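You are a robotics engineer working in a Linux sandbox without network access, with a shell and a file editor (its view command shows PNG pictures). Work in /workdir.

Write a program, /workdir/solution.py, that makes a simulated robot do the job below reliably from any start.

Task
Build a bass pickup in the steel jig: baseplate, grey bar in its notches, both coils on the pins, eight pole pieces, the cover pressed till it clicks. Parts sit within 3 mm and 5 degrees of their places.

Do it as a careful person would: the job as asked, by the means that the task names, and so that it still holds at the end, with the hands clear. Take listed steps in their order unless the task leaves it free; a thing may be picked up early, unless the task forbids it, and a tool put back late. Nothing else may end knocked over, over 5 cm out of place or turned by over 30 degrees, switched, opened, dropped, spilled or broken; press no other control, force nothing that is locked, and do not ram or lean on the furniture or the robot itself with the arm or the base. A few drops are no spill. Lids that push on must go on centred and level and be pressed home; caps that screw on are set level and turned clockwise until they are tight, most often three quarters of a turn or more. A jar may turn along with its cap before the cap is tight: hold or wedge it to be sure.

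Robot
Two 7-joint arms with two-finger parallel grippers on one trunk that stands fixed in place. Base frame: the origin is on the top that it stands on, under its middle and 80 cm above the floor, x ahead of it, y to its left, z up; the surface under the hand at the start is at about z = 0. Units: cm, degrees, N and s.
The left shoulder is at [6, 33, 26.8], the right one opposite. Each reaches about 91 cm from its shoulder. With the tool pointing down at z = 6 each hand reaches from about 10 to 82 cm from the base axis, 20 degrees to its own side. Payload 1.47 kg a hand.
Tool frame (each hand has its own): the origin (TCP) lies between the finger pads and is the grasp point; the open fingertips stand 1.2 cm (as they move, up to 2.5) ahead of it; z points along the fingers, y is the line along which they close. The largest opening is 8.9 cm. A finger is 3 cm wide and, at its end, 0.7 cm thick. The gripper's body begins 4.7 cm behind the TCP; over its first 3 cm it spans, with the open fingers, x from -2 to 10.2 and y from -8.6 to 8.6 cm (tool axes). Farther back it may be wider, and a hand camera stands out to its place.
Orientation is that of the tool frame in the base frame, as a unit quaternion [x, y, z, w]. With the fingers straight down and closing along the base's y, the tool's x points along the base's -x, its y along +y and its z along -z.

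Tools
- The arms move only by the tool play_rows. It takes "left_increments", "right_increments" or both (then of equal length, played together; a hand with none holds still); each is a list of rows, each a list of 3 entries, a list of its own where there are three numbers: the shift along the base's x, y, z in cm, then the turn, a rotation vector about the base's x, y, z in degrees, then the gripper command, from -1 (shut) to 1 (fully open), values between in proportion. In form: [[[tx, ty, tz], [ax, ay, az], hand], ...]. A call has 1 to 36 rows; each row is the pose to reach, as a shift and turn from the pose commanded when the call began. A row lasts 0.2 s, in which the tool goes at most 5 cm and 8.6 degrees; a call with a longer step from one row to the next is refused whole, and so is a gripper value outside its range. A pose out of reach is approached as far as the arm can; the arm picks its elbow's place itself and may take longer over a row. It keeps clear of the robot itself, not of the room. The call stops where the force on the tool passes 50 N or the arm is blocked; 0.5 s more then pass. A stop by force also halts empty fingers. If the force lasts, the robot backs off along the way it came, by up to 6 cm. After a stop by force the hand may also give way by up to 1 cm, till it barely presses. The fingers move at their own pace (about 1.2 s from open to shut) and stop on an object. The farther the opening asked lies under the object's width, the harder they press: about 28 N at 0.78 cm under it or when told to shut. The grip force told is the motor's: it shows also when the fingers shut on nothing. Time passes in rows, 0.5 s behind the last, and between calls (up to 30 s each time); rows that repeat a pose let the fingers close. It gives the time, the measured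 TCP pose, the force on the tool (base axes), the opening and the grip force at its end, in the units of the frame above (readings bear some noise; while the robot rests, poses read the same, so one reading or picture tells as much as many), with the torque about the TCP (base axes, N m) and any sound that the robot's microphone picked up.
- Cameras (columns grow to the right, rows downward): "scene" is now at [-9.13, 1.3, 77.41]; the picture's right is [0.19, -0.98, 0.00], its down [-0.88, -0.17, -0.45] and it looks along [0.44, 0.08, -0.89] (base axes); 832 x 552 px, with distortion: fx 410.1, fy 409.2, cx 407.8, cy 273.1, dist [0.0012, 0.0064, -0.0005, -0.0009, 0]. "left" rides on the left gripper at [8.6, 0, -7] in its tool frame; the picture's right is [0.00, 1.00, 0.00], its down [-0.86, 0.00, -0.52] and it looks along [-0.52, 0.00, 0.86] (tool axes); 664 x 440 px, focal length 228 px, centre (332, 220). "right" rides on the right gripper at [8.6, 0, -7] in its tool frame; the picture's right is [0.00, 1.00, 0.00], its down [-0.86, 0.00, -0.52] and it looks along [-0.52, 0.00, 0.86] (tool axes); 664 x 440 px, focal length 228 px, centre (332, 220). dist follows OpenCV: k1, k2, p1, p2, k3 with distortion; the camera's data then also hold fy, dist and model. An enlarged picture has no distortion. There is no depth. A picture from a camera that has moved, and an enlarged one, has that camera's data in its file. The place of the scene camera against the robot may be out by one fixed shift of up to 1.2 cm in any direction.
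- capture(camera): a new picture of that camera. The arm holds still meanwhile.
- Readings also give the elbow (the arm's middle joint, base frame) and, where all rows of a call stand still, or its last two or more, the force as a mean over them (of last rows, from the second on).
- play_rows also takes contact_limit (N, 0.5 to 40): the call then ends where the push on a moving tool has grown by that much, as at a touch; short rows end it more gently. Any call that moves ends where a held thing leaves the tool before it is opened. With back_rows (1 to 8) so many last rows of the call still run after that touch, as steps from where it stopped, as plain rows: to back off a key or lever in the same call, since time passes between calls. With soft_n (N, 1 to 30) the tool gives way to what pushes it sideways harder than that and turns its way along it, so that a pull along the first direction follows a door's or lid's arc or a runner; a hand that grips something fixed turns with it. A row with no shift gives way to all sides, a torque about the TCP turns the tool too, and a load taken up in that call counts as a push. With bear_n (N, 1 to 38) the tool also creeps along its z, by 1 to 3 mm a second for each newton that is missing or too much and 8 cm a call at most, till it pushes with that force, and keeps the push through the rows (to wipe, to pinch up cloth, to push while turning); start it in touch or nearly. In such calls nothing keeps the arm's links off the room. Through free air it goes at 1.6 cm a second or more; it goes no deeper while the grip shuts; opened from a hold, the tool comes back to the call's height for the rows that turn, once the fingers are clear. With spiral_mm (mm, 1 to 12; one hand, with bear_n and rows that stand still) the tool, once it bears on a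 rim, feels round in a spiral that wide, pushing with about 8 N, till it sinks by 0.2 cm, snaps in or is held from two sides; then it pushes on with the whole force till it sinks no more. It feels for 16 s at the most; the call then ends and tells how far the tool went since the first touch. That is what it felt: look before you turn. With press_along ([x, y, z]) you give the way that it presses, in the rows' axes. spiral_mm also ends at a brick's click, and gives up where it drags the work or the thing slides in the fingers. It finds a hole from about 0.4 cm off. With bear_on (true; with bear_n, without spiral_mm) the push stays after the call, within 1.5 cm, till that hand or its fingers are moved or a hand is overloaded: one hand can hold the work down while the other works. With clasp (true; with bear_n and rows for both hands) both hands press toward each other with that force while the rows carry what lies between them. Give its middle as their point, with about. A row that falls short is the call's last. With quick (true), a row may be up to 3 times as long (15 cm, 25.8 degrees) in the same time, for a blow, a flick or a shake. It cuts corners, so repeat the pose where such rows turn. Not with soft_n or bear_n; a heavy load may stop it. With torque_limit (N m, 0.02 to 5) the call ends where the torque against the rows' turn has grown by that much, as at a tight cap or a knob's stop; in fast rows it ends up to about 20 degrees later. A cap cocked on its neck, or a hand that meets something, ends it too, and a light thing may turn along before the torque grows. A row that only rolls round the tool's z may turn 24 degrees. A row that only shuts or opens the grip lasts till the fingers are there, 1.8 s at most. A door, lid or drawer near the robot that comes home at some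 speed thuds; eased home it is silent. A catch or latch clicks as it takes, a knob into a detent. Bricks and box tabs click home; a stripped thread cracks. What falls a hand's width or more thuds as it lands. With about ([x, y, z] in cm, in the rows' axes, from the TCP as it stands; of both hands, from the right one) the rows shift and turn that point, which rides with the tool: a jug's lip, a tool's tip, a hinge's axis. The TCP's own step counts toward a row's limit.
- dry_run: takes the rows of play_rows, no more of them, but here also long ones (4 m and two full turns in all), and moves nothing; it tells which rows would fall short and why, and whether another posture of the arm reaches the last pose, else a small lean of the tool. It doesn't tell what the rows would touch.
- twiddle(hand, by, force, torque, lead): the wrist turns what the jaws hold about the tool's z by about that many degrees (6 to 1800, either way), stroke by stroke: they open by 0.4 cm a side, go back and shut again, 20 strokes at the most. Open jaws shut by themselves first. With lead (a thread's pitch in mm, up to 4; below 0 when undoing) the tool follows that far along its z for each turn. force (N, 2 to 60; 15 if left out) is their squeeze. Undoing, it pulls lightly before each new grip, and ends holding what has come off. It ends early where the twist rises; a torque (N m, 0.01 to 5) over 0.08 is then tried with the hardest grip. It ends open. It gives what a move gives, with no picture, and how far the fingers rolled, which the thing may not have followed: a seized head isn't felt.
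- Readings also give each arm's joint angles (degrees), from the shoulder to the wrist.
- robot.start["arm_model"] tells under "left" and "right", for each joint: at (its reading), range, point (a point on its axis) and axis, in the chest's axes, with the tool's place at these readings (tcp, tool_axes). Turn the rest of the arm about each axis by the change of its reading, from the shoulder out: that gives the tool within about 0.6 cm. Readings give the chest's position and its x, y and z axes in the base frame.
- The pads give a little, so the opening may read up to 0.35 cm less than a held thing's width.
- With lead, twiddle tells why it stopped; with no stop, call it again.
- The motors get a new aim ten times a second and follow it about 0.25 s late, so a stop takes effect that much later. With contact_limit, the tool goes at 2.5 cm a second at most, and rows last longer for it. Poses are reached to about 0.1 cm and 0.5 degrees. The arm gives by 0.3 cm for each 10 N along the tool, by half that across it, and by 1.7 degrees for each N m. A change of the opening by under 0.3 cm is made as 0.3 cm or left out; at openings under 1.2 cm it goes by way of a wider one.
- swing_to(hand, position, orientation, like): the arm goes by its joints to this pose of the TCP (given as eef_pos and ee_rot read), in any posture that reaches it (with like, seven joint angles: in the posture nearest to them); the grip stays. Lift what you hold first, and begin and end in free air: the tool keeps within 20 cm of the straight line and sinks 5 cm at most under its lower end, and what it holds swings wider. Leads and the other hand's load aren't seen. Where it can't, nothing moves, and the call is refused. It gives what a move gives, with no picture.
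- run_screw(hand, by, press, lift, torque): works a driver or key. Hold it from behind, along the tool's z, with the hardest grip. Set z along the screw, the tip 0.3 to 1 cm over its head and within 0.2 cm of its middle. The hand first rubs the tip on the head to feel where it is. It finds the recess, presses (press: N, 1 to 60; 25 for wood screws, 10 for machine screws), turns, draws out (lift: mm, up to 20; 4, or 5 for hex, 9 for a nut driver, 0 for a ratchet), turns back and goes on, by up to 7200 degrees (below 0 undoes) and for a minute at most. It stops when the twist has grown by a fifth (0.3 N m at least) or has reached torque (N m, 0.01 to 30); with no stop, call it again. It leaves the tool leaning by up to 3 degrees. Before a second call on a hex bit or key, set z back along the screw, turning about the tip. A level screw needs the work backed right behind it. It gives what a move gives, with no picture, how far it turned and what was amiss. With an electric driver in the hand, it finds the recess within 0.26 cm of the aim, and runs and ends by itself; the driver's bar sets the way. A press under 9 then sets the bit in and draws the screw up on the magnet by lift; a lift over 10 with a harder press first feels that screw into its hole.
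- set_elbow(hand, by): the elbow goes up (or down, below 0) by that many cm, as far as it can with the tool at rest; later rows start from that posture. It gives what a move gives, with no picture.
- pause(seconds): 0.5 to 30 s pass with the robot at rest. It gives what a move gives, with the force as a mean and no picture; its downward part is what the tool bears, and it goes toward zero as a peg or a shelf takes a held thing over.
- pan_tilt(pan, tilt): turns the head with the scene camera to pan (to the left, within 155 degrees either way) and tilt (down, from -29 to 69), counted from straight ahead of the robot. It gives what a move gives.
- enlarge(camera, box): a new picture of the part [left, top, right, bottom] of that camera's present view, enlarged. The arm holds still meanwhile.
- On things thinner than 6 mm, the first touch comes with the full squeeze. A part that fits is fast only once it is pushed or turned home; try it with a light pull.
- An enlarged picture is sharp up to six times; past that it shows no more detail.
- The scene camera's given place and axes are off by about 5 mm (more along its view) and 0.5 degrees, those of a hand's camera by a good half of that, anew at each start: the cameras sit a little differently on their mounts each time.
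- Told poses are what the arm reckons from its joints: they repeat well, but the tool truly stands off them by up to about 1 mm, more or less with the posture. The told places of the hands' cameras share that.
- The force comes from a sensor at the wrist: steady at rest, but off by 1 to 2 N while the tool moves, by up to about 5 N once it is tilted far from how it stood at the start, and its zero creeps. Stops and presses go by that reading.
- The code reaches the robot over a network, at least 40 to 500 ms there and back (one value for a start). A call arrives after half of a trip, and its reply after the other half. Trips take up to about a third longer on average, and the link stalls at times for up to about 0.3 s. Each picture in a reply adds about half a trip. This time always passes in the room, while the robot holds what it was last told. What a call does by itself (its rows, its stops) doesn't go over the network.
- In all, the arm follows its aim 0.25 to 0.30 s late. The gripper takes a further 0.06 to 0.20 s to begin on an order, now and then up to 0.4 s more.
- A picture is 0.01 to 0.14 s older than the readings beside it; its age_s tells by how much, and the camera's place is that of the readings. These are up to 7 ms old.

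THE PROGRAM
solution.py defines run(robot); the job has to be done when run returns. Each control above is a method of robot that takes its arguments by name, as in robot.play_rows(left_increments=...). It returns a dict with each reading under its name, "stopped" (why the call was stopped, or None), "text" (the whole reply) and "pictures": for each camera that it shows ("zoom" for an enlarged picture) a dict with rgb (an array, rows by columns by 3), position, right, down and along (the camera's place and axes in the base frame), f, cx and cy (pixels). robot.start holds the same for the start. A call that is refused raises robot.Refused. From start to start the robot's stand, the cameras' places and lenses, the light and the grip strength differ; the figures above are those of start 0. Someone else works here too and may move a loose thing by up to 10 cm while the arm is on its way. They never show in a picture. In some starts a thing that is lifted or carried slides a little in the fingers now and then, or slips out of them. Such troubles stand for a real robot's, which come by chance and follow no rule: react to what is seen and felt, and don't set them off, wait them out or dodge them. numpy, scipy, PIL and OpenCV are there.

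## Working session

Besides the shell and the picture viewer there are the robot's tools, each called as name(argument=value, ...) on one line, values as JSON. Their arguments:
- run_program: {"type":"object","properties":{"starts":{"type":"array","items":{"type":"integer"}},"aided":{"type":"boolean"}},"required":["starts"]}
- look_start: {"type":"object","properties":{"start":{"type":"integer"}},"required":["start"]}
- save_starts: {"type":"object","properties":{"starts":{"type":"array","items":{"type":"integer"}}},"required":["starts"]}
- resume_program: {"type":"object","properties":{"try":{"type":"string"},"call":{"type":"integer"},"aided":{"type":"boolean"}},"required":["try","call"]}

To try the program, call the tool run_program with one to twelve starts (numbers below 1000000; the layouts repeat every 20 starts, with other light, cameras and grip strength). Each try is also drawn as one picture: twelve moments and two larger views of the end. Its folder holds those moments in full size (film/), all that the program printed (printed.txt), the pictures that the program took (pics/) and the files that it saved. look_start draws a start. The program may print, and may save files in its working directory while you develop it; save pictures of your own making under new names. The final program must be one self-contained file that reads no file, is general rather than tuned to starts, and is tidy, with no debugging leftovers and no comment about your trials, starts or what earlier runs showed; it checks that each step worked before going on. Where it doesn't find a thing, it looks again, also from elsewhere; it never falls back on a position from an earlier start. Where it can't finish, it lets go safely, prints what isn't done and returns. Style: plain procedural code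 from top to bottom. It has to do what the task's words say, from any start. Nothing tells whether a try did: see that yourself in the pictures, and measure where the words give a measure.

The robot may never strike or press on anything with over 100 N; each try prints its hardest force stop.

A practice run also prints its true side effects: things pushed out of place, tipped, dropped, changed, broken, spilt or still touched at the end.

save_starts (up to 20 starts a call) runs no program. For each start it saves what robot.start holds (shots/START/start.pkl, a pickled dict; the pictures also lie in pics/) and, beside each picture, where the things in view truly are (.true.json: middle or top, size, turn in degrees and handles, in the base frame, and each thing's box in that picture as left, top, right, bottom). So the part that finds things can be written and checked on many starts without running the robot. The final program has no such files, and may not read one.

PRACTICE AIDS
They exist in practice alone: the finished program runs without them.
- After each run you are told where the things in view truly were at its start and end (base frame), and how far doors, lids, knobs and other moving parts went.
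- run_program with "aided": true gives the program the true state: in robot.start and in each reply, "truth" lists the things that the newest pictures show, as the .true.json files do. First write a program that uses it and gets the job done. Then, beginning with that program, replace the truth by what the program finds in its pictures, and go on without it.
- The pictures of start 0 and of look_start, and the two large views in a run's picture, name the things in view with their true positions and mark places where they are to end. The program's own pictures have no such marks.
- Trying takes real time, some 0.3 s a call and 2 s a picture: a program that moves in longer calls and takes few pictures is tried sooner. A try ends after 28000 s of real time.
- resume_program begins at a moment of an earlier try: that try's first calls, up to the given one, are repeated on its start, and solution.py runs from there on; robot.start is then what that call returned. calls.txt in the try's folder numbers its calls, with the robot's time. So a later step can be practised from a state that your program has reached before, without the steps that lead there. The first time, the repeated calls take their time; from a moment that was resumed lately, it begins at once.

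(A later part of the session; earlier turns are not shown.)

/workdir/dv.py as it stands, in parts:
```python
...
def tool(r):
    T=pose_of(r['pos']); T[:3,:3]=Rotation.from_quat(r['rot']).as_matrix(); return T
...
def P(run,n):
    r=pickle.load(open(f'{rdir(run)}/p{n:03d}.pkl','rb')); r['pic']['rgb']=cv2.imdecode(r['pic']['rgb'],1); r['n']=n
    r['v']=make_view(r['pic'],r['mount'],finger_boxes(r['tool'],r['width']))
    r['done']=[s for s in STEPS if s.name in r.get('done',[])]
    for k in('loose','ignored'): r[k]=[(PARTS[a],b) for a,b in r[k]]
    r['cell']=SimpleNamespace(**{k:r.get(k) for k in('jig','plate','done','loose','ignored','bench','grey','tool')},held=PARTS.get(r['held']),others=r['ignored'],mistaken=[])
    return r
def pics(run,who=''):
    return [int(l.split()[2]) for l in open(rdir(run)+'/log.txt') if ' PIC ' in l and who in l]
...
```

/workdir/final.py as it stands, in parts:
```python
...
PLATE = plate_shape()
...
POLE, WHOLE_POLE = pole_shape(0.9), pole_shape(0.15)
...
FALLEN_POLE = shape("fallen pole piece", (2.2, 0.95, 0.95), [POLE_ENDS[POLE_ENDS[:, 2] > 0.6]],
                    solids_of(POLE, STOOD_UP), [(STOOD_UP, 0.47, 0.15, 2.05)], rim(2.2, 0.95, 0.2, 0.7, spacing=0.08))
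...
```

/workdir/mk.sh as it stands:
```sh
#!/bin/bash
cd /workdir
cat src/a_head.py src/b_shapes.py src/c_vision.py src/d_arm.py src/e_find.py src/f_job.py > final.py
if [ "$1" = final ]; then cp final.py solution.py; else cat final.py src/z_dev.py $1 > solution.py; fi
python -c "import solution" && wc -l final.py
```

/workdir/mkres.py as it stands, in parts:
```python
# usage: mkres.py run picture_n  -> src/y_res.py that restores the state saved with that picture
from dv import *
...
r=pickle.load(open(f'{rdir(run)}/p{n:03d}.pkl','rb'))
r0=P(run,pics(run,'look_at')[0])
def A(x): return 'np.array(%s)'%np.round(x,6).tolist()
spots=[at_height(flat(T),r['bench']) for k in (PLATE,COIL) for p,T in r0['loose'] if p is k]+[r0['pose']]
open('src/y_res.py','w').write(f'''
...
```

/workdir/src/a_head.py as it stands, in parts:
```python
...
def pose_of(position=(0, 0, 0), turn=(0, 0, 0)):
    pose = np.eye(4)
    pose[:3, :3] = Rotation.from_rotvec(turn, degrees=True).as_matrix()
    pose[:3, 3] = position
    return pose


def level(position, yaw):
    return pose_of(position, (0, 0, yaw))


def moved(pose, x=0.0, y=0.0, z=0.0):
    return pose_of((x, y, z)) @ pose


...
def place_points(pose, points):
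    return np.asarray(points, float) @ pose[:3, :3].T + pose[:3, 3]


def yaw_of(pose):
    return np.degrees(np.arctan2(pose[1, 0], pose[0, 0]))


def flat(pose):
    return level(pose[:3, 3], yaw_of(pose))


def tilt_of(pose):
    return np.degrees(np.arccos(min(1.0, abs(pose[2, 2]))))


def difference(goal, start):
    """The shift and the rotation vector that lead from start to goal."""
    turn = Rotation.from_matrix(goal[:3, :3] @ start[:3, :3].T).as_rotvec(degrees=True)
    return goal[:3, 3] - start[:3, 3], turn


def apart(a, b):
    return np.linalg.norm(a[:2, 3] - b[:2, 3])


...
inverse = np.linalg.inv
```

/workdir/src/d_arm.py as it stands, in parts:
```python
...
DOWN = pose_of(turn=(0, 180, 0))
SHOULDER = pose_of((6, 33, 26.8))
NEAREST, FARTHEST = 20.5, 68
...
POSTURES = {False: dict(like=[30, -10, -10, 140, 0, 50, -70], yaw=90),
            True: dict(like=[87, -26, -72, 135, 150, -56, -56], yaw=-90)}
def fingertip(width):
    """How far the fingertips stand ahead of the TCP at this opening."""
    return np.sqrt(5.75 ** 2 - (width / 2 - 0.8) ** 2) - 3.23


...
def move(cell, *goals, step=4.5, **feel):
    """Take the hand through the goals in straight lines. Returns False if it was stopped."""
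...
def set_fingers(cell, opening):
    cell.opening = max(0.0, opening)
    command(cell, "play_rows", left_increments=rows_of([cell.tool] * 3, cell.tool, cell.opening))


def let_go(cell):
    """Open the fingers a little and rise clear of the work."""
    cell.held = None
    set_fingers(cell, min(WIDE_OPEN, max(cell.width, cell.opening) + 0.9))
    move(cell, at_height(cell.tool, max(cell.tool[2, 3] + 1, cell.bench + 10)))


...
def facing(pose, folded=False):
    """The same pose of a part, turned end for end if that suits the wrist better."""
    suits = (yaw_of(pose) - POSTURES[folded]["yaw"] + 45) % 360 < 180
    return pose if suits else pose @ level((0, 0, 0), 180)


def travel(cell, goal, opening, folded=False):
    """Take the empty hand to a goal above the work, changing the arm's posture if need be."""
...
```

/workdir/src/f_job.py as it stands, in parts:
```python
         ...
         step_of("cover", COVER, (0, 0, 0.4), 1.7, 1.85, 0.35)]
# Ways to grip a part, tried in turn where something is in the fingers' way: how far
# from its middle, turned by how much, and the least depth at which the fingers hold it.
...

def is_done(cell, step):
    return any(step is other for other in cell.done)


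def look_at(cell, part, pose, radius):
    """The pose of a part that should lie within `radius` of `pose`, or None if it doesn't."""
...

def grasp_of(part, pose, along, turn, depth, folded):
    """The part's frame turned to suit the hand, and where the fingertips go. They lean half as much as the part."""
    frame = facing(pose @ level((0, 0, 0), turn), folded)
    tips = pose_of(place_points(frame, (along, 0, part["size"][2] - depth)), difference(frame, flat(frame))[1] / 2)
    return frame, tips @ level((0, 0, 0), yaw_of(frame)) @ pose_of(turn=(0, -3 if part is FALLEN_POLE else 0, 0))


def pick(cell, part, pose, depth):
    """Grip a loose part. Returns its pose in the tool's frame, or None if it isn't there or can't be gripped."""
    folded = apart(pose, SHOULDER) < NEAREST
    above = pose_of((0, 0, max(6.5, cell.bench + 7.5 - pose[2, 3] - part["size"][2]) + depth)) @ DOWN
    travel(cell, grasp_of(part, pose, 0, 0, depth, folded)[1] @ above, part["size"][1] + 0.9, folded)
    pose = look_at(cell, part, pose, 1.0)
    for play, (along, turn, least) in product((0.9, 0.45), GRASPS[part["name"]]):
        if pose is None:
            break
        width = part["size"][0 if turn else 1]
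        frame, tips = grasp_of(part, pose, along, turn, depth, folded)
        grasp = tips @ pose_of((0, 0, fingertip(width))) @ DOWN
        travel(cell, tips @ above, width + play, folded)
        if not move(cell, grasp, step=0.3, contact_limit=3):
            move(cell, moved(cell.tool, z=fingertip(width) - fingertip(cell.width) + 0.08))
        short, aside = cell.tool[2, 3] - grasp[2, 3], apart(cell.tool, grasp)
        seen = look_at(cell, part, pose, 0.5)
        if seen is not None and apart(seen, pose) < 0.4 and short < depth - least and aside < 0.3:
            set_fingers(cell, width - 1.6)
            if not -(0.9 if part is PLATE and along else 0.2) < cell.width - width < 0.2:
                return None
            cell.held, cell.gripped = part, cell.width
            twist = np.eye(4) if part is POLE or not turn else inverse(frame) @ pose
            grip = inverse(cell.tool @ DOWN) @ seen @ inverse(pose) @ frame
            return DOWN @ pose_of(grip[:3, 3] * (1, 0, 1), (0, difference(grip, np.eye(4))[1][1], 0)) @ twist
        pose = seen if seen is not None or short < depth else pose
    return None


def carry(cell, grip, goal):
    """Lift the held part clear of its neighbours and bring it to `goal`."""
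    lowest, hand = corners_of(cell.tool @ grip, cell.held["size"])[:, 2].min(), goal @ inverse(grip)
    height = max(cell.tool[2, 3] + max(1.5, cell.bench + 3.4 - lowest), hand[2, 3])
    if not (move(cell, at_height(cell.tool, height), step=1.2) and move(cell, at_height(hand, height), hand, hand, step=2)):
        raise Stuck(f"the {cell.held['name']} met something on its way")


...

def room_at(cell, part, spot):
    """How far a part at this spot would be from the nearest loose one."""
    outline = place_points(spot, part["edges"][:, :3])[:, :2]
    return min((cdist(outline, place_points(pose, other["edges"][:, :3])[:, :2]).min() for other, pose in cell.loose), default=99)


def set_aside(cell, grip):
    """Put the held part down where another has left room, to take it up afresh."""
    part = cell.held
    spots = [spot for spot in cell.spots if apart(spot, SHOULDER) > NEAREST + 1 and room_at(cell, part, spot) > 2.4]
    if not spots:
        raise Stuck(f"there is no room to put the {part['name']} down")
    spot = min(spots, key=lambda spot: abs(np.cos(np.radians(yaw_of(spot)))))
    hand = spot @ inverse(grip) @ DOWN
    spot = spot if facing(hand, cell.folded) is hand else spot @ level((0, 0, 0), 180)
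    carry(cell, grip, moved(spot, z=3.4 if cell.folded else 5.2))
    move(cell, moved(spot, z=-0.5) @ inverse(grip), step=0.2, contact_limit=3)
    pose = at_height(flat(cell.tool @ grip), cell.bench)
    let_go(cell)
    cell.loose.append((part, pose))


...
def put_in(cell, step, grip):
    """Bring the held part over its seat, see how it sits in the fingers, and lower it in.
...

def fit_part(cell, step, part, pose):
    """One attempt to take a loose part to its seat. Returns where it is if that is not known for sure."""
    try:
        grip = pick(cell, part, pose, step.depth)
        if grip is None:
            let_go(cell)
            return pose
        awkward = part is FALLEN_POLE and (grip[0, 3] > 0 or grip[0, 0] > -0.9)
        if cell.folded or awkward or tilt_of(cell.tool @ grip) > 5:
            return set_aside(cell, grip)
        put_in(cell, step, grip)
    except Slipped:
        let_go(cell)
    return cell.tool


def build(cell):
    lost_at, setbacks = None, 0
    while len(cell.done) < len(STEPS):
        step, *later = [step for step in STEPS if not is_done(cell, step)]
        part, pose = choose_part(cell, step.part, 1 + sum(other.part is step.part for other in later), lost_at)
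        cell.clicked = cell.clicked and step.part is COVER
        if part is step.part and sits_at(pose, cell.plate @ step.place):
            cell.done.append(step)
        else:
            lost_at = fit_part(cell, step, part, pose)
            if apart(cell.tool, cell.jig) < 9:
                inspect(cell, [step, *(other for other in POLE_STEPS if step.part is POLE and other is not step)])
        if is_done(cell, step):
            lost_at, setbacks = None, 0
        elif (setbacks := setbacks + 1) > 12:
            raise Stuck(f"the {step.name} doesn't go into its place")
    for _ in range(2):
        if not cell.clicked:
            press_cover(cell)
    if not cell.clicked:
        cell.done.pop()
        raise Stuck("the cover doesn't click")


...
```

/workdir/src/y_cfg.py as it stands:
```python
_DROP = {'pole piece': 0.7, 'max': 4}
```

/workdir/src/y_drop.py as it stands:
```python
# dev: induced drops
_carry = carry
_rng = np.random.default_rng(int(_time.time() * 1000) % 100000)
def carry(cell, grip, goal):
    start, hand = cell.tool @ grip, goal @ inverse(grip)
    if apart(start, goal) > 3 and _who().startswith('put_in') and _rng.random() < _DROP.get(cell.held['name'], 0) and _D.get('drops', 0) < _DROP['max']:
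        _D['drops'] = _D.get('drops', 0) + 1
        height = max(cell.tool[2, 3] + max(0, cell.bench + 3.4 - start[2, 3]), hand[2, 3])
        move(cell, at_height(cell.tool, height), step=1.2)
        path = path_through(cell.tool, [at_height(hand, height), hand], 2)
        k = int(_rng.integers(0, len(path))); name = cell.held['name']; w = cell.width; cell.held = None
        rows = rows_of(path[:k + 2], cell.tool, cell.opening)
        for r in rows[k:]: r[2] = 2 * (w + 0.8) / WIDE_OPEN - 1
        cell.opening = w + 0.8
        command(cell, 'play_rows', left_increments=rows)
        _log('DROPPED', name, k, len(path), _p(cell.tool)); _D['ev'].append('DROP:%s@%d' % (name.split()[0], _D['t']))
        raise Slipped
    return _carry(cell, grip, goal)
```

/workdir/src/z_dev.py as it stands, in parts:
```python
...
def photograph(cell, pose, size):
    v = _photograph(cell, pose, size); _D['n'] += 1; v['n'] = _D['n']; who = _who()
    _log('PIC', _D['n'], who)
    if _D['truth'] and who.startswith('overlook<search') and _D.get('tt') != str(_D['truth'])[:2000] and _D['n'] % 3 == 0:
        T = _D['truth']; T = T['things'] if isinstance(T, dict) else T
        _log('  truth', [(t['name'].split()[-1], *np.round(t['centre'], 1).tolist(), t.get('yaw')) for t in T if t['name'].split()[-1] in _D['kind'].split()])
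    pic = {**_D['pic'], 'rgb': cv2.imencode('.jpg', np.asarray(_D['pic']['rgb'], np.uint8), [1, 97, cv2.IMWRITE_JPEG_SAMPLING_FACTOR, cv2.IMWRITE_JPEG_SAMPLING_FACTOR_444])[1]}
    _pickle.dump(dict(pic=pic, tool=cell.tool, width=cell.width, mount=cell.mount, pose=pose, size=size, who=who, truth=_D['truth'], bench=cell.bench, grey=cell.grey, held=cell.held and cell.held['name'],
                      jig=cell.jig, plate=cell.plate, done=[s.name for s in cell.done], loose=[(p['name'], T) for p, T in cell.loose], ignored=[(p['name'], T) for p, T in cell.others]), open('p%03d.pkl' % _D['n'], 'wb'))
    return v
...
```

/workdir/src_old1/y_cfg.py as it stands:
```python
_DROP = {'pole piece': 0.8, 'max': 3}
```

View /workdir/v/a.png

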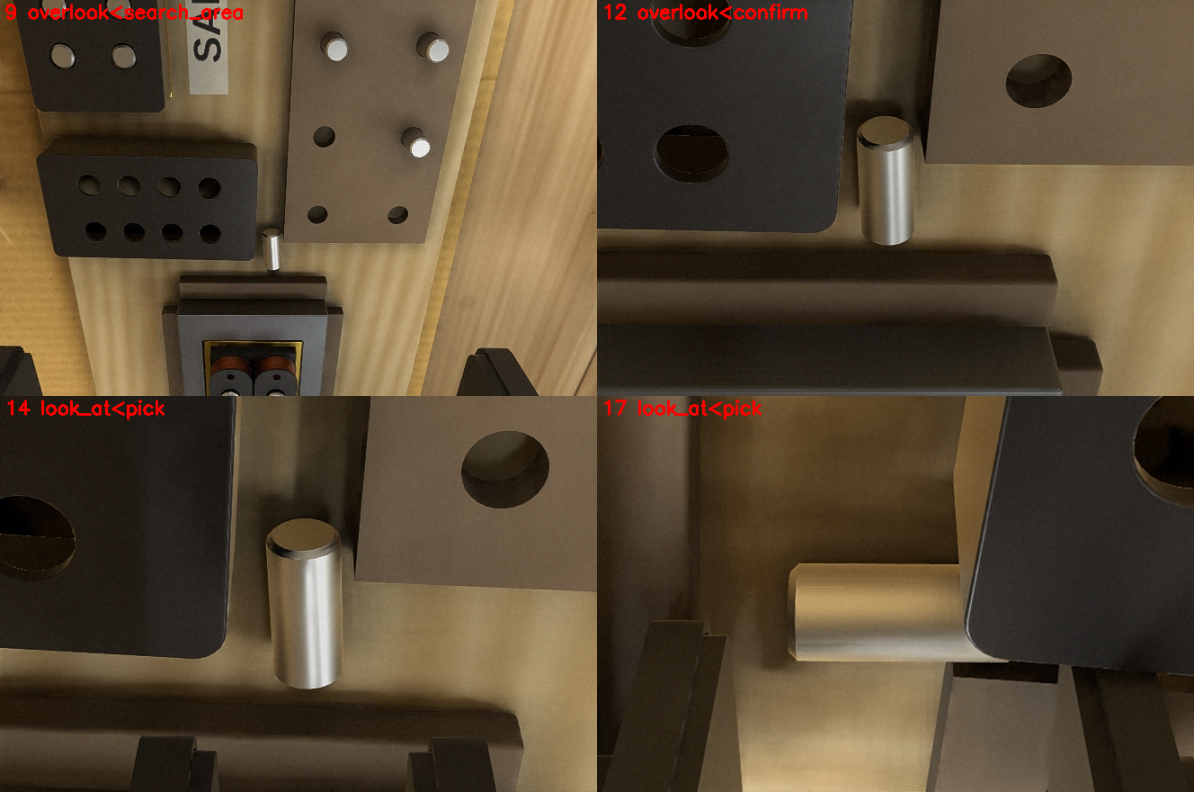

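```bash
cd /workdir && python - <<'E'
import re
s=open('src/f_job.py').read()
s=s.replace('''def room_at(cell, part, spot):
    """How far a part at this spot would be from the nearest loose one."""
    outline = place_points(spot, part["edges"][:, :3])[:, :2]
    return min((cdist(outline, place_points(pose, other["edges"][:, :3])[:, :2]).min() for other, pose in cell.loose), default=99)
''','''def room_round(cell, part, spot):
    """How far a part at this spot is from each of the loose ones."""
    outline = place_points(spot, part["edges"][:, :3])[:, :2]
    return np.array([cdist(outline, place_points(pose, other["edges"][:, :3])[:, :2]).min() for other, pose in cell.loose])
''')
s=s.replace("room_at(cell, part, spot) > 2.4]","all(room_round(cell, part, spot) > 2.4)]")
a=s.index('def fit_part'); b=s.index('def build')
s=s[:a]+'''def fit_part(cell, step, part, pose):
    """One attempt to take a loose part to its seat, or else to take a neighbour that hems it in out of the way.
    Returns where the part that was handled is, if that is not known for sure."""
    try:
        grip = pick(cell, part, pose, step.depth)
        room = room_round(cell, part, pose)
        if grip is None and any(room < 3) and look_at(cell, part, pose, 0.8) is not None:
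            cell.loose.append((part, pose))
            part, pose = cell.loose.pop(room.argmin())
            grip = pick(cell, part, pose, min(0.9, part["size"][2] - 0.1))
            if grip is not None and not (part is step.part is POLE):
                return set_aside(cell, grip)
        if grip is None:
            return pose
        awkward = part is FALLEN_POLE and (grip[0, 3] > 0 or grip[0, 0] > -0.9)
        if cell.folded or awkward or tilt_of(cell.tool @ grip) > 5:
            return set_aside(cell, grip)
        put_in(cell, step, grip)
    except Slipped:
        let_go(cell)
    return cell.tool


'''+s[b:]
s=s.replace('''            if not -(0.9 if part is PLATE and along else 0.2) < cell.width - width < 0.2:
                return None
''','''            if not -(0.9 if part is PLATE and along else 0.2) < cell.width - width < 0.2:
                break
''').replace('''        pose = seen if seen is not None or short < depth else pose
    return None
''','''        pose = seen if seen is not None or short < depth else pose
    return let_go(cell)
''')
open('src/f_job.py','w').write(s)
s=open('src/z_dev.py').read()
s=s.replace("jig=cell.jig, plate=cell.plate, done=","spots=cell.spots, jig=cell.jig, plate=cell.plate, done=")
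open('src/z_dev.py','w').write(s)
s=open('mkres.py').read()
s=s.replace("r0=P(run,pics(run,'look_at')[0])","run0=run if 'spots' in r else '020_start0'; r0=P(run0,pics(run0,'look_at')[0])").replace("spots=[at_height","spots=r.get('spots') or [at_height")
open('mkres.py','w').write(s)
E
grep -n "" runs/023_start0/calls.txt | sed -n '150,175p' | cut -c1-120; cat src/y_res.py | cut -c1-200
```

```text
150:150 293.4 s enlarge
151:151 296.3 s play_rows
152:152 296.5 s enlarge
153:153 297.9 s play_rows
154:154 302.1 s play_rows
155:155 302.2 s enlarge
156:156 304.1 s play_rows
157:157 305.8 s play_rows
158:158 307.6 s play_rows
159:159 309.4 s play_rows
160:160 310.2 s play_rows
161:161 311.9 s play_rows
162:162 312.1 s enlarge
163:163 313.7 s play_rows
164:164 313.9 s enlarge
165:165 315.4 s play_rows
166:166 315.6 s enlarge
167:167 331.1 s play_rows
168:168 331.2 s enlarge
169:169 332.8 s play_rows
170:170 333.0 s enlarge
171:171 334.6 s play_rows
172:172 334.7 s enlarge
173:173 337.9 s play_rows
174:174 338.0 s enlarge
175:175 339.5 s play_rows

_PARTS = {p['name']: p for p in (JIG, PLATE, BAR, COIL, POLE, COVER, FALLEN_POLE)}
def _run(robot):
    st = robot.capture(camera='left'); tool, lens = hand_pose(robot.start, "left"), make_view(st["pictures"]["left"])
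    cell = new_cell(robot, tool, lens)
    cell.width = cell.opening = robot.start['left_gripper_width']; cell.mount = np.array([[0.999987, 0.003002, 0.0042, -0.083992], [-0.002993, 0.999993, -0.002279, -0.004961], [-0.004207, 0.002267, 0.
    cell.jig = np.array([[-0.005567, -0.999985, 0.0, 28.249784], [0.999985, -0.005567, 0.0, 8.298934], [0.0, 0.0, 1.0, 1.59951], [0.0, 0.0, 0.0, 1.0]]); cell.plate = np.array([[0.004623, -0.999989, 0.
    cell.loose = [(_PARTS['cover'], np.array([[0.999995, 0.003255, 0.0, 32.986116], [-0.003255, 0.999995, 0.0, -5.028757], [0.0, 0.0, 1.0, 1.59951], [0.0, 0.0, 0.0, 1.0]])), (_PARTS['pole piece'], np.
    cell.others = [(_PARTS['cover'], np.array([[0.000494, -1.0, 0.00085, 34.880557], [1.0, 0.000495, 0.000392, -15.028128], [-0.000392, 0.00085, 1.0, 2.072793], [0.0, 0.0, 0.0, 1.0]]))]
    cell.spots = [np.array([[0.001636, -0.999999, 0.0, 26.735529], [0.999999, 0.001636, 0.0, 31.45349], [0.0, 0.0, 1.0, 1.59951], [0.0, 0.0, 0.0, 1.0]]), np.array([[0.999999, 0.00142, 0.0, 31.709533],
    cell.loose.append((POLE, level((20.72,-4.06,1.6),90)))
    try: build(cell); print('built', cell.clicked)
    except (Stuck, robot.Refused) as e: print('stuck', e)
```

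```bash
cd /workdir && python mkres.py 023_start0 14 "cell.loose.append((FALLEN_POLE, level((27.24,-1.85,1.6),92.7)))" && echo "_DROP = {'pole piece': 0.5, 'max': 2}" > src/y_cfg.py && ./mk.sh "src/y_drop.py src/y_res.py src/y_cfg.py"
```

```text
1000 final.py
```

resume_program(try="023_start0", call=172)

```text
start 0: the program ran to its end; ended at 1431 s after 613 calls; force stops 0; side effects: none; picture: runs/024_start0/film.png
truly, at the start (base frame, cm): brass baseplate middle [34.7, 31.5, 2.5], turned -90.0 degrees; grey bar middle [20.8, 31.5, 2.6], turned -90.0 degrees; copper coil middle [26.7, 31.5, 2.2], turned -90.0 degrees; copper coil middle [31.7, 21.0, 2.2], turned 0.0 degrees; pole piece middle [20.7, -4.0, 2.7], turned -90.0 degrees; pole piece middle [20.7, -8.2, 2.7], turned -90.0 degrees; pole piece middle [20.7, -12.4, 2.7], turned -90.0 degrees; pole piece middle [20.7, -16.6, 2.7], turned -90.0 degrees; pole piece middle [24.9, -4.0, 2.7], turned -90.0 degrees; pole piece middle [24.9, -8.2, 2.7], turned -90.0 degrees; pole piece middle [24.9, -12.4, 2.7], turned -90.0 degrees; pole piece middle [24.9, -16.6, 2.7], turned -90.0 degrees; black pickup cover middle [33.0, -5.0, 2.7], turned 0.0 degrees; black neck bolt middle [45.0, 34.0, 4.0], turned -98.0 degrees; mahogany trial block middle [45.0, 34.0, 1.8], turned -98.0 degrees; pencil middle [47.5, 17.0, 0.8], turned -82.0 degrees
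truly, at the end (base frame, cm): brass baseplate middle [28.4, 8.3, 4.3], turned -90.0 degrees; copper coil middle [27.1, 8.3, 5.0], turned -90.0 degrees; copper coil middle [29.7, 8.3, 5.0], turned -90.0 degrees; pole piece middle [27.1, 5.5, 4.9], turned -92.0 degrees; pole piece middle [20.9, -8.5, 2.7], turned -90.0 degrees; pole piece middle [21.0, -12.7, 2.7], turned -90.0 degrees; pole piece middle [21.0, -16.9, 2.7], turned -90.0 degrees; pole piece middle [29.7, 5.4, 4.9], turned -91.0 degrees; pole piece middle [27.4, -2.0, 2.0], turned 5.0 degrees; pole piece middle [25.2, -12.7, 2.7], turned -90.0 degrees; pole piece middle [25.2, -16.9, 2.7], turned -90.0 degrees; black pickup cover middle [34.8, 31.4, 2.7], turned -90.0 degrees; pickup assembly board middle [28.4, 8.3, 2.3], turned -90.0 degrees; steel pickup jig middle [28.4, 8.3, 2.7], turned -90.0 degrees; cardboard sheet middle [33.9, 7.9, 0.2], turned -89.0 degrees; steel threaded insert middle [42.6, -5.1, 1.0], turned -70.0 degrees
truly, parts that move: right bench drawer slides from 0 (shut) to 340 (open) mm: 0 at the start, 0 to 0 on the way, 0 at the end
stuck the pole piece 3 doesn't go into its place
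t 1430.9 real 1229 pics 186 lost:pole piece@489 lost:pole piece@574 lost:pole piece@659 lost:pole piece@745 lost:pole piece@830 lost:pole piece@916 lost:pole piece@1002 lost:pole piece@1088 lost:pole piece@1173 lost:pole piece@1260 lost:pole piece@1345
```

```bash
cd /workdir && awk '$1>=385 && $1<=575' runs/024_start0/log.txt | grep -v "PIC\|found\|travel" | cut -c1-135 | head -70
```

```text
386    . pick<fit_part  (26.13 -1.93 4.88 y-175.2 t3.3) w 2.59 F [-0.1, -0.4, 0.4] 17 force on the tool changed  [28, 9, 30, 142, -3, 3
387    . pick<fit_part  (26.13 -1.93 4.99 y-175.2 t3.3) w 2.59 F [-0.2, 0.2, -0.4]   [28, 8, 30, 142, -2, 32, 65]
387   best look_at<pick fallen pole piece 0.76 (27.21 -1.89 1.61 y94.2 t0.0) d [-0.05 -0.03  0.  ] [ 0.   0.  -0.5]
392    . pick<fit_part  (28.73 -1.79 6.31 y-175.5 t2.6) w 2.59 F [0.0, 0.1, 0.4] 12 force on the tool changed  [26, 8, 29, 139, -3, 36,
393    . pick<fit_part  (28.71 -1.78 6.43 y-175.6 t2.8) w 2.59 F [-0.2, 0.1, -0.3]   [26, 8, 30, 139, -3, 36, 62]
393   best look_at<pick fallen pole piece 0.70 (27.56 -1.40 1.61 y95.3 t0.0) d [0.34 0.49 0.  ] [-0.  -0.   1.1]
394    . set_fingers<let_go  (28.72 -1.78 6.43 y-175.6 t2.8) w 3.49 F [-0.3, 0.1, -0.2]   [26, 8, 30, 139, -3, 36, 62]
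396    . let_go<pick  (28.68 -1.82 11.60 y-175.6 t2.6) w 3.49 F [-0.1, -0.2, -0.4]   [26, 0, 30, 136, 3, 45, 58]
396   best look_at<fit_part fallen pole piece 0.84 (27.29 -1.92 1.60 y94.3 t0.0) d [ 0.05 -0.07  0.  ] [-0.   0.   1.6]
398   best look_at<pick cover 0.95 (33.35 -5.20 1.61 y-1.2 t0.0) d [ 0.36 -0.17  0.01] [-0.  0. -1.]
404    . pick<fit_part  (33.34 -5.20 5.07 y178.7 t0.2) w 6.53 F [0.3, -0.1, -0.3]   [28, 19, 26, 128, -14, 36, 63]
404   best look_at<pick cover 0.96 (33.32 -5.18 1.62 y-1.1 t0.0) d [-0.02  0.02  0.01] [-0. -0.  0.]
406    . set_fingers<pick  (33.36 -5.21 4.99 y178.7 t0.2) w 5.57 F [-0.2, 0.1, -0.3]   [28, 19, 26, 128, -14, 36, 63]
408    . carry<carry  (33.32 -5.23 10.27 y178.7 t0.2) w 5.57 F [-0.2, -0.1, -1.1]   [26, 12, 29, 127, -8, 44, 59]
413    . carry<carry  (34.75 31.50 10.10 y90.2 t0.3) w 5.57 F [0.0, 0.1, -0.6]   [10, -24, -8, 163, -5, 41, -83]
419    . set_aside<fit_part  (34.77 31.44 5.02 y89.7 t0.3) w 5.57 F [0.0, 0.3, 0.2] 28 force on the tool changed  [11, -13, -9, 166, -5
421    . set_fingers<let_go  (34.64 31.43 4.99 y89.7 t0.3) w 6.43 F [-0.4, 0.4, 0.0]   [11, -13, -9, 166, -5, 28, -84]
422    . let_go<set_aside  (34.67 31.47 11.59 y89.7 t0.3) w 6.43 F [-0.3, 0.3, -0.7]   [10, -27, -8, 162, -6, 44, -83]
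422 CHOSE fallen pole piece (27.24 -1.85 1.60 y92.7 t0.0)
427   best look_at<pick fallen pole piece 0.84 (27.26 -1.89 1.60 y94.8 t0.0) d [ 0.02 -0.04  0.  ] [0.  0.  2.1]
432    . pick<fit_part  (27.41 -3.42 4.87 y94.9 t3.0) w 1.82 F [-0.1, 0.7, 0.8] 17 force on the tool changed  [34, 12, 26, 136, -12, 36
433    . pick<fit_part  (27.43 -3.45 4.97 y94.9 t2.9) w 1.82 F [-0.3, 0.0, -0.4]   [34, 12, 26, 136, -12, 36, -16]
433   best look_at<pick fallen pole piece 0.95 (27.29 -1.82 1.60 y94.9 t0.0) d [0.03 0.07 0.  ] [0.  0.  0.1]
440    . pick<fit_part  (27.20 -0.64 4.86 y95.0 t3.2) w 1.82 F [-0.3, 0.5, 0.6] 17 force on the tool changed  [32, 8, 26, 141, -9, 34, 
440    . pick<fit_part  (27.19 -0.64 4.97 y95.1 t3.0) w 1.82 F [-0.6, 0.0, -0.4]   [32, 8, 26, 141, -9, 34, -20]
440   best look_at<pick fallen pole piece 0.96 (27.27 -1.88 1.61 y94.6 t0.0) d [-0.02 -0.05  0.  ] [ 0.  -0.  -0.4]
448    . pick<fit_part  (26.16 -2.05 4.94 y-175.2 t2.9) w 3.14 F [-0.2, 0.4, 0.6] 16 force on the tool changed  [34, 9, 25, 141, -2, 32
449    . pick<fit_part  (26.16 -1.92 5.03 y-175.3 t2.9) w 3.14 F [0.0, 0.0, -0.6]   [33, 8, 25, 142, -2, 32, 65]
449   best look_at<pick fallen pole piece 1.00 (27.20 -1.91 1.61 y94.6 t0.0) d [-0.07 -0.03  0.  ] [-0.  -0.   0.1]
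455    . pick<fit_part  (28.57 -1.86 4.92 y-175.4 t3.0) w 3.14 F [-0.5, 0.1, 0.6] 16 force on the tool changed  [32, 10, 24, 139, -3, 3
456    . pick<fit_part  (28.56 -1.85 5.04 y-175.4 t3.0) w 3.14 F [-0.1, 0.4, -0.3]   [32, 10, 24, 139, -3, 34, 62]
456   best look_at<pick fallen pole piece 0.95 (27.26 -1.91 1.61 y93.8 t0.0) d [0.06 0.   0.  ] [ 0.  -0.  -0.9]
463    . pick<fit_part  (27.38 -3.45 4.88 y93.6 t2.8) w 1.44 F [-0.5, 0.8, 0.2] 16 force on the tool changed  [30, 13, 29, 136, -13, 36
464    . pick<fit_part  (27.39 -3.45 4.98 y93.7 t2.9) w 1.44 F [0.0, 0.1, -0.6]   [30, 13, 29, 136, -13, 36, -16]
464   best look_at<pick fallen pole piece 0.94 (27.28 -1.86 1.61 y95.0 t0.0) d [0.02 0.05 0.  ] [0.  0.  1.2]
470    . pick<fit_part  (27.17 -0.60 4.87 y94.8 t3.1) w 1.41 F [-0.3, 0.3, 0.5] 16 force on the tool changed  [28, 9, 30, 141, -10, 34,
471    . pick<fit_part  (27.18 -0.65 5.00 y94.8 t3.1) w 1.44 F [0.1, 0.1, -0.2]   [28, 8, 30, 141, -10, 35, -19]
471   best look_at<pick fallen pole piece 0.94 (27.31 -1.89 1.62 y94.7 t0.0) d [ 0.03 -0.04  0.  ] [ 0.  -0.  -0.3]
479    . pick<fit_part  (26.28 -2.00 4.86 y-175.0 t3.1) w 2.62 F [0.0, 0.0, 0.4] 17 force on the tool changed  [30, 9, 28, 141, -3, 32,
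480    . pick<fit_part  (26.25 -1.98 4.96 y-175.1 t3.1) w 2.62 F [-0.1, 0.0, -0.1]   [30, 9, 28, 141, -2, 32, 65]
480   best look_at<pick fallen pole piece 0.97 (27.24 -1.92 1.62 y94.8 t0.0) d [-0.08 -0.03  0.  ] [-0.  -0.   0.1]
485    . pick<fit_part  (28.58 -1.87 4.96 y-175.3 t2.6) w 2.62 F [0.2, 0.3, -0.5] 17 force on the tool changed  [29, 11, 27, 139, -4, 3
486    . pick<fit_part  (28.70 -1.85 5.03 y-175.2 t3.3) w 2.62 F [0.0, 0.5, -0.6]   [28, 11, 27, 138, -4, 34, 63]
486   best look_at<pick fallen pole piece 0.96 (27.29 -1.93 1.62 y93.7 t0.0) d [ 0.05 -0.01  0.  ] [ 0.  -0.  -1.1]
488    . set_fingers<let_go  (28.70 -1.89 5.04 y-175.3 t3.3) w 3.52 F [0.4, -0.8, -0.3]   [28, 11, 27, 138, -4, 34, 63]
489    . let_go<pick  (28.60 -1.76 11.60 y-175.2 t3.2) w 3.52 F [-0.2, 0.1, -0.2]   [27, 0, 29, 136, 4, 45, 58]
509   best confirm<confirm fallen pole piece 0.80 (27.28 -1.90 1.64 y93.2 t6.1) d [-0.02  0.1  -0.1 ] [ 6.  -0.1  3.6]
509 CONFIRM fallen pole piece weak 0.84 (27.28 -1.90 1.60 y93.2 t0.0)
509 CHOSE fallen pole piece (27.28 -1.90 1.60 y93.2 t0.0)
512   best look_at<pick fallen pole piece 0.86 (27.29 -1.88 1.60 y94.9 t0.0) d [0.01 0.02 0.  ] [0.  0.  1.7]
518    . pick<fit_part  (27.46 -3.45 4.85 y94.9 t2.7) w 1.82 F [-0.5, 0.7, 0.6] 16 force on the tool changed  [35, 12, 24, 136, -10, 36
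519    . pick<fit_part  (27.47 -3.46 4.99 y94.9 t2.7) w 1.82 F [-0.3, 0.1, -0.5]   [35, 12, 24, 136, -10, 36, -17]
519   best look_at<pick fallen pole piece 0.95 (27.29 -1.85 1.60 y94.7 t0.0) d [0.   0.03 0.  ] [ 0.   0.  -0.1]
524    . pick<fit_part  (27.21 -0.57 4.88 y94.7 t3.0) w 1.82 F [-0.9, 0.5, 0.3] 16 force on the tool changed  [33, 8, 25, 141, -8, 34, 
525    . pick<fit_part  (27.21 -0.57 4.88 y94.7 t2.9) w 1.82 F [-0.7, 0.3, 0.2]   [33, 8, 25, 142, -8, 34, -21]
525   best look_at<pick fallen pole piece 0.95 (27.28 -1.89 1.61 y94.8 t0.0) d [-0.01 -0.05  0.  ] [0. 0. 0.]
533    . pick<fit_part  (26.15 -2.06 4.95 y-175.0 t3.0) w 3.04 F [-0.1, 0.4, 0.5] 17 force on the tool changed  [35, 8, 24, 141, -1, 32
534    . pick<fit_part  (26.12 -1.95 5.03 y-174.8 t3.1) w 3.04 F [-0.5, 0.1, -0.5]   [35, 8, 24, 142, -1, 32, 64]
534   best look_at<pick fallen pole piece 0.99 (27.26 -1.95 1.61 y94.7 t0.0) d [-0.02 -0.05  0.  ] [-0. -0. -0.]
540    . pick<fit_part  (28.71 -1.90 4.94 y-175.4 t2.8) w 3.04 F [-0.4, 0.5, 0.1] 16 force on the tool changed  [33, 10, 22, 139, -3, 3
541    . pick<fit_part  (28.73 -1.89 5.06 y-175.4 t2.8) w 3.04 F [-0.2, 0.4, -0.5]   [33, 10, 23, 139, -2, 33, 62]
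541   best look_at<pick fallen pole piece 0.98 (27.24 -1.92 1.61 y94.7 t0.0) d [-0.02  0.03  0.  ] [-0. -0. -0.]
549    . pick<fit_part  (27.37 -3.44 4.87 y94.8 t2.8) w 1.34 F [-0.1, 0.2, 0.4] 17 force on the tool changed  [31, 13, 28, 136, -12, 36
550    . pick<fit_part  (27.37 -3.44 4.97 y94.8 t2.9) w 1.31 F [0.0, 0.4, 0.0]   [31, 12, 28, 136, -12, 36, -16]
550   best look_at<pick fallen pole piece 0.92 (27.31 -1.88 1.61 y95.0 t0.0) d [0.07 0.03 0.  ] [0.  0.  0.3]
555    . pick<fit_part  (27.21 -0.65 4.87 y95.4 t2.9) w 1.31 F [-0.5, 0.4, 0.3] 17 force on the tool changed  [29, 8, 29, 141, -10, 34,
556    . pick<fit_part  (27.21 -0.64 4.87 y95.2 t2.8) w 1.31 F [-0.4, 0.4, -0.1]   [29, 8, 29, 141, -10, 34, -19]
556   best look_at<pick fallen pole piece 0.93 (27.31 -1.92 1.62 y94.8 t0.0) d [-0.   -0.04  0.  ] [ 0.   0.  -0.3]
564    . pick<fit_part  (26.22 -2.01 4.85 y-175.4 t2.9) w 2.62 F [-0.4, -0.2, 2.1] 17 force on the tool changed  [31, 9, 28, 141, -3, 3
565    . pick<fit_part  (26.22 -2.00 4.88 y-175.4 t3.0) w 2.62 F [0.1, 0.0, 0.4]   [31, 9, 28, 141, -3, 32, 65]
```

```bash
cd /workdir && python - <<'E'
s=open('src/f_job.py').read()
a=s.index('# Ways to grip'); b=s.index('def is_done')
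s=s[:a]+'''# Ways to grip a part, tried in turn where something is in the fingers' way: how far from its middle, the hand
# turned and pitched by how much, and the least depth at which the fingers hold it. Pitched, their corners grip.
GRASPS = {"baseplate": [(0, 0, 0, 1.55), (3.8, 0, 0, 1.1), (-3.8, 0, 0, 1.1)],
          "bar": [(along, 0, 0, 0.27) for along in (0, -2, 2, -3.5, 3.5)],
          "coil": [(along, 0, 0, 0.25) for along in (0, -2.5, 2.5)],
          "cover": [(along, 0, 0, 0.7) for along in (0, -3, 3)],
          "pole piece": [(along, turn, 0, 0.4) for along in (0, 0.9, -0.9) for turn in (0, 90)],
          "fallen pole piece": [(-1.4, 0, -3, 0.55), (1.4, 0, 0, 0.55), (1.25, 90, 0, 0.4), (-1.25, 90, 0, 0.4),
                                *((along, 0, 35, 0.7) for along in (0.2, 0.9, -0.5)),
                                *((along, 90, 35, 0.7) for along in (0.3, 0.65, -0.1))]}


'''+s[b:]
a=s.index('def grasp_of'); b=s.index('def carry')
s=s[:a]+'''def grasp_of(part, pose, along, turn, depth, folded):
    """The part's frame turned to suit the hand, and where the fingertips go. They lean half as much as the part."""
    frame = facing(pose @ level((0, 0, 0), turn), folded)
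    tips = pose_of(place_points(frame, (along, 0, part["size"][2] - depth)), difference(frame, flat(frame))[1] / 2)
    return frame, tips @ level((0, 0, 0), yaw_of(frame))


def pick(cell, part, pose, depth):
    """Grip a loose part. Returns its pose in the tool's frame, or None if it isn't there or can't be gripped."""
    folded = apart(pose, SHOULDER) < NEAREST
    above = pose_of((0, 0, max(4, cell.bench + 5 - pose[2, 3] - part["size"][2]) + depth))
    travel(cell, grasp_of(part, pose, 0, 0, depth, folded)[1] @ above @ pose_of((0, 0, 2.5)) @ DOWN, part["size"][1] + 0.9, folded)
    pose = look_at(cell, part, pose, 1.0)
    for play, (along, turn, pitch, least) in product((0.9, 0.45), GRASPS[part["name"]]):
        if pose is None:
            break
        width = part["size"][0 if turn else 1]
        frame, tips = grasp_of(part, pose, along, turn, depth, folded)
        hand = pose_of(turn=(0, pitch, 0)) @ pose_of((-1.5 * (pitch > 0), 0, fingertip(width))) @ DOWN
        travel(cell, tips @ above @ hand, width + play, folded)
        grasp = tips @ hand
        if not move(cell, grasp, step=0.3, contact_limit=3):
            move(cell, moved(cell.tool, z=fingertip(width) - fingertip(cell.width) + 0.08))
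        short, aside = cell.tool[2, 3] - grasp[2, 3], apart(cell.tool, grasp)
        seen = look_at(cell, part, pose, 0.5)
        if seen is not None and apart(seen, pose) < 0.4 and short < depth - least and aside < 0.3:
            set_fingers(cell, width - 1.6)
            if not -(0.9 if part is PLATE and along else 0.2) < cell.width - width < 0.2:
                break
            cell.held, cell.gripped = part, cell.width
            twist = np.eye(4) if part is POLE or not turn else inverse(frame) @ pose
            grip = inverse(cell.tool @ DOWN) @ seen @ inverse(pose) @ frame
            return DOWN @ pose_of(grip[:3, 3] * (1, 0, 1), (0, difference(grip, np.eye(4))[1][1], 0)) @ twist
        pose = seen if seen is not None or short < depth else pose
    return let_go(cell)


'''+s[b:]
s=s.replace('''    spot = min(spots, key=lambda spot: abs(np.cos(np.radians(yaw_of(spot)))))
    hand = spot @ inverse(grip) @ DOWN
    spot = spot if facing(hand, cell.folded) is hand else spot @ level((0, 0, 0), 180)
''','''    spots = [spot @ level((0, 0, 0), turn) for spot in spots for turn in range(0, 360, 90 if part is FALLEN_POLE else 180)]
    spot = max(spots, key=lambda spot: np.cos(np.radians(yaw_of(spot @ inverse(grip) @ DOWN) - POSTURES[cell.folded]["yaw"] - 10)))
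''')
open('src/f_job.py','w').write(s)
E
grep -n "CHOSE" runs/024_start0/log.txt | head -3; grep -n "PIC" runs/024_start0/log.txt | awk '$1 ~ /:42[0-9]/'; grep " 42[0-9]\.[0-9] s" runs/024_start0/calls.txt
```

```text
1:0 CHOSE fallen pole piece (27.24 -1.85 1.60 y92.7 t0.0)
62:422 CHOSE fallen pole piece (27.24 -1.85 1.60 y92.7 t0.0)
124:509 CHOSE fallen pole piece (27.28 -1.90 1.60 y93.2 t0.0)
64:427 PIC 13 look_at<pick
220 421.2 s play_rows
221 422.3 s play_rows
222 426.6 s play_rows
223 426.8 s enlarge
224 428.2 s play_rows
```

```bash
cd /workdir && python mkres.py 024_start0 13 "cell.loose.append((FALLEN_POLE, level((27.24,-1.85,1.6),92.7)))" && echo "_DROP = {'pole piece': 0.6, 'max': 2}" > src/y_cfg.py && sed -i 's/(setbacks := setbacks + 1) > 12/(setbacks := setbacks + 1) > SETBACKS/' src/f_job.py && sed -i 's/^def is_done/SETBACKS = 12    # how often one step may go wrong\n\n\ndef is_done/' src/f_job.py && echo "SETBACKS = 4" >> src/y_cfg.py && ./mk.sh "src/y_drop.py src/y_res.py src/y_cfg.py"; grep -n -B4 "^SETBACKS" src/f_job.py
```

```text
1005 final.py
27-                                *((along, 0, 35, 0.7) for along in (0.2, 0.9, -0.5)),
28-                                *((along, 90, 35, 0.7) for along in (0.3, 0.65, -0.1))]}
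29-
30-
31:SETBACKS = 12    # how often one step may go wrong
```

resume_program(try="024_start0", call=221)

```text
start 0: the program ran to its end; ended at 1179 s after 391 calls; force stops 0; side effects: none; picture: runs/025_start0/film.png
truly, at the start (base frame, cm): brass baseplate middle [34.7, 31.5, 2.5], turned -90.0 degrees; grey bar middle [20.8, 31.5, 2.6], turned -90.0 degrees; copper coil middle [26.7, 31.5, 2.2], turned -90.0 degrees; copper coil middle [31.7, 21.0, 2.2], turned 0.0 degrees; pole piece middle [20.7, -4.0, 2.7], turned -90.0 degrees; pole piece middle [20.7, -8.2, 2.7], turned -90.0 degrees; pole piece middle [20.7, -12.4, 2.7], turned -90.0 degrees; pole piece middle [20.7, -16.6, 2.7], turned -90.0 degrees; pole piece middle [24.9, -4.0, 2.7], turned -90.0 degrees; pole piece middle [24.9, -8.2, 2.7], turned -90.0 degrees; pole piece middle [24.9, -12.4, 2.7], turned -90.0 degrees; pole piece middle [24.9, -16.6, 2.7], turned -90.0 degrees; black pickup cover middle [33.0, -5.0, 2.7], turned 0.0 degrees; black neck bolt middle [45.0, 34.0, 4.0], turned -98.0 degrees; mahogany trial block middle [45.0, 34.0, 1.8], turned -98.0 degrees; pencil middle [47.5, 17.0, 0.8], turned -82.0 degrees
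truly, at the end (base frame, cm): brass baseplate middle [28.3, 8.4, 4.3], turned -90.0 degrees; copper coil middle [27.0, 8.4, 5.0], turned -90.0 degrees; copper coil middle [29.5, 8.4, 5.0], turned -90.0 degrees; pole piece middle [27.0, 5.6, 4.9], turned -92.0 degrees; pole piece middle [24.3, -0.8, 2.0], turned 126.0 degrees; pole piece middle [20.8, -12.5, 2.7], turned -90.0 degrees; pole piece middle [20.8, -16.7, 2.7], turned -90.0 degrees; pole piece middle [25.0, -12.5, 2.7], turned -90.0 degrees; pole piece middle [25.0, -16.7, 2.7], turned -90.0 degrees; black pickup cover middle [34.9, 31.9, 2.7], turned -91.0 degrees; pickup assembly board middle [28.3, 8.4, 2.3], turned -90.0 degrees; steel pickup jig middle [28.3, 8.4, 2.7], turned -90.0 degrees; cardboard sheet middle [33.9, 8.0, 0.2], turned -89.0 degrees; brass threaded insert middle [45.6, 3.5, 1.0], turned -70.0 degrees; right bench drawer middle [12.2, -13.0, -12.2], slid to 0.0 (shut 0.0, open 34.0); long hex key middle [42.7, -18.6, 1.4], turned -12.0 degrees
truly, parts that move: right bench drawer slides from 0 (shut) to 340 (open) mm: 0 at the start, 0 to 0 on the way, 0 at the end
stuck the pole piece 4 doesn't go into its place
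t 1179.3 real 977 pics 117 DROP:pole@539 lost:pole piece@542 DROP:pole@578 lost:pole piece@584 lost:pole piece@770 lost:pole piece@973
```

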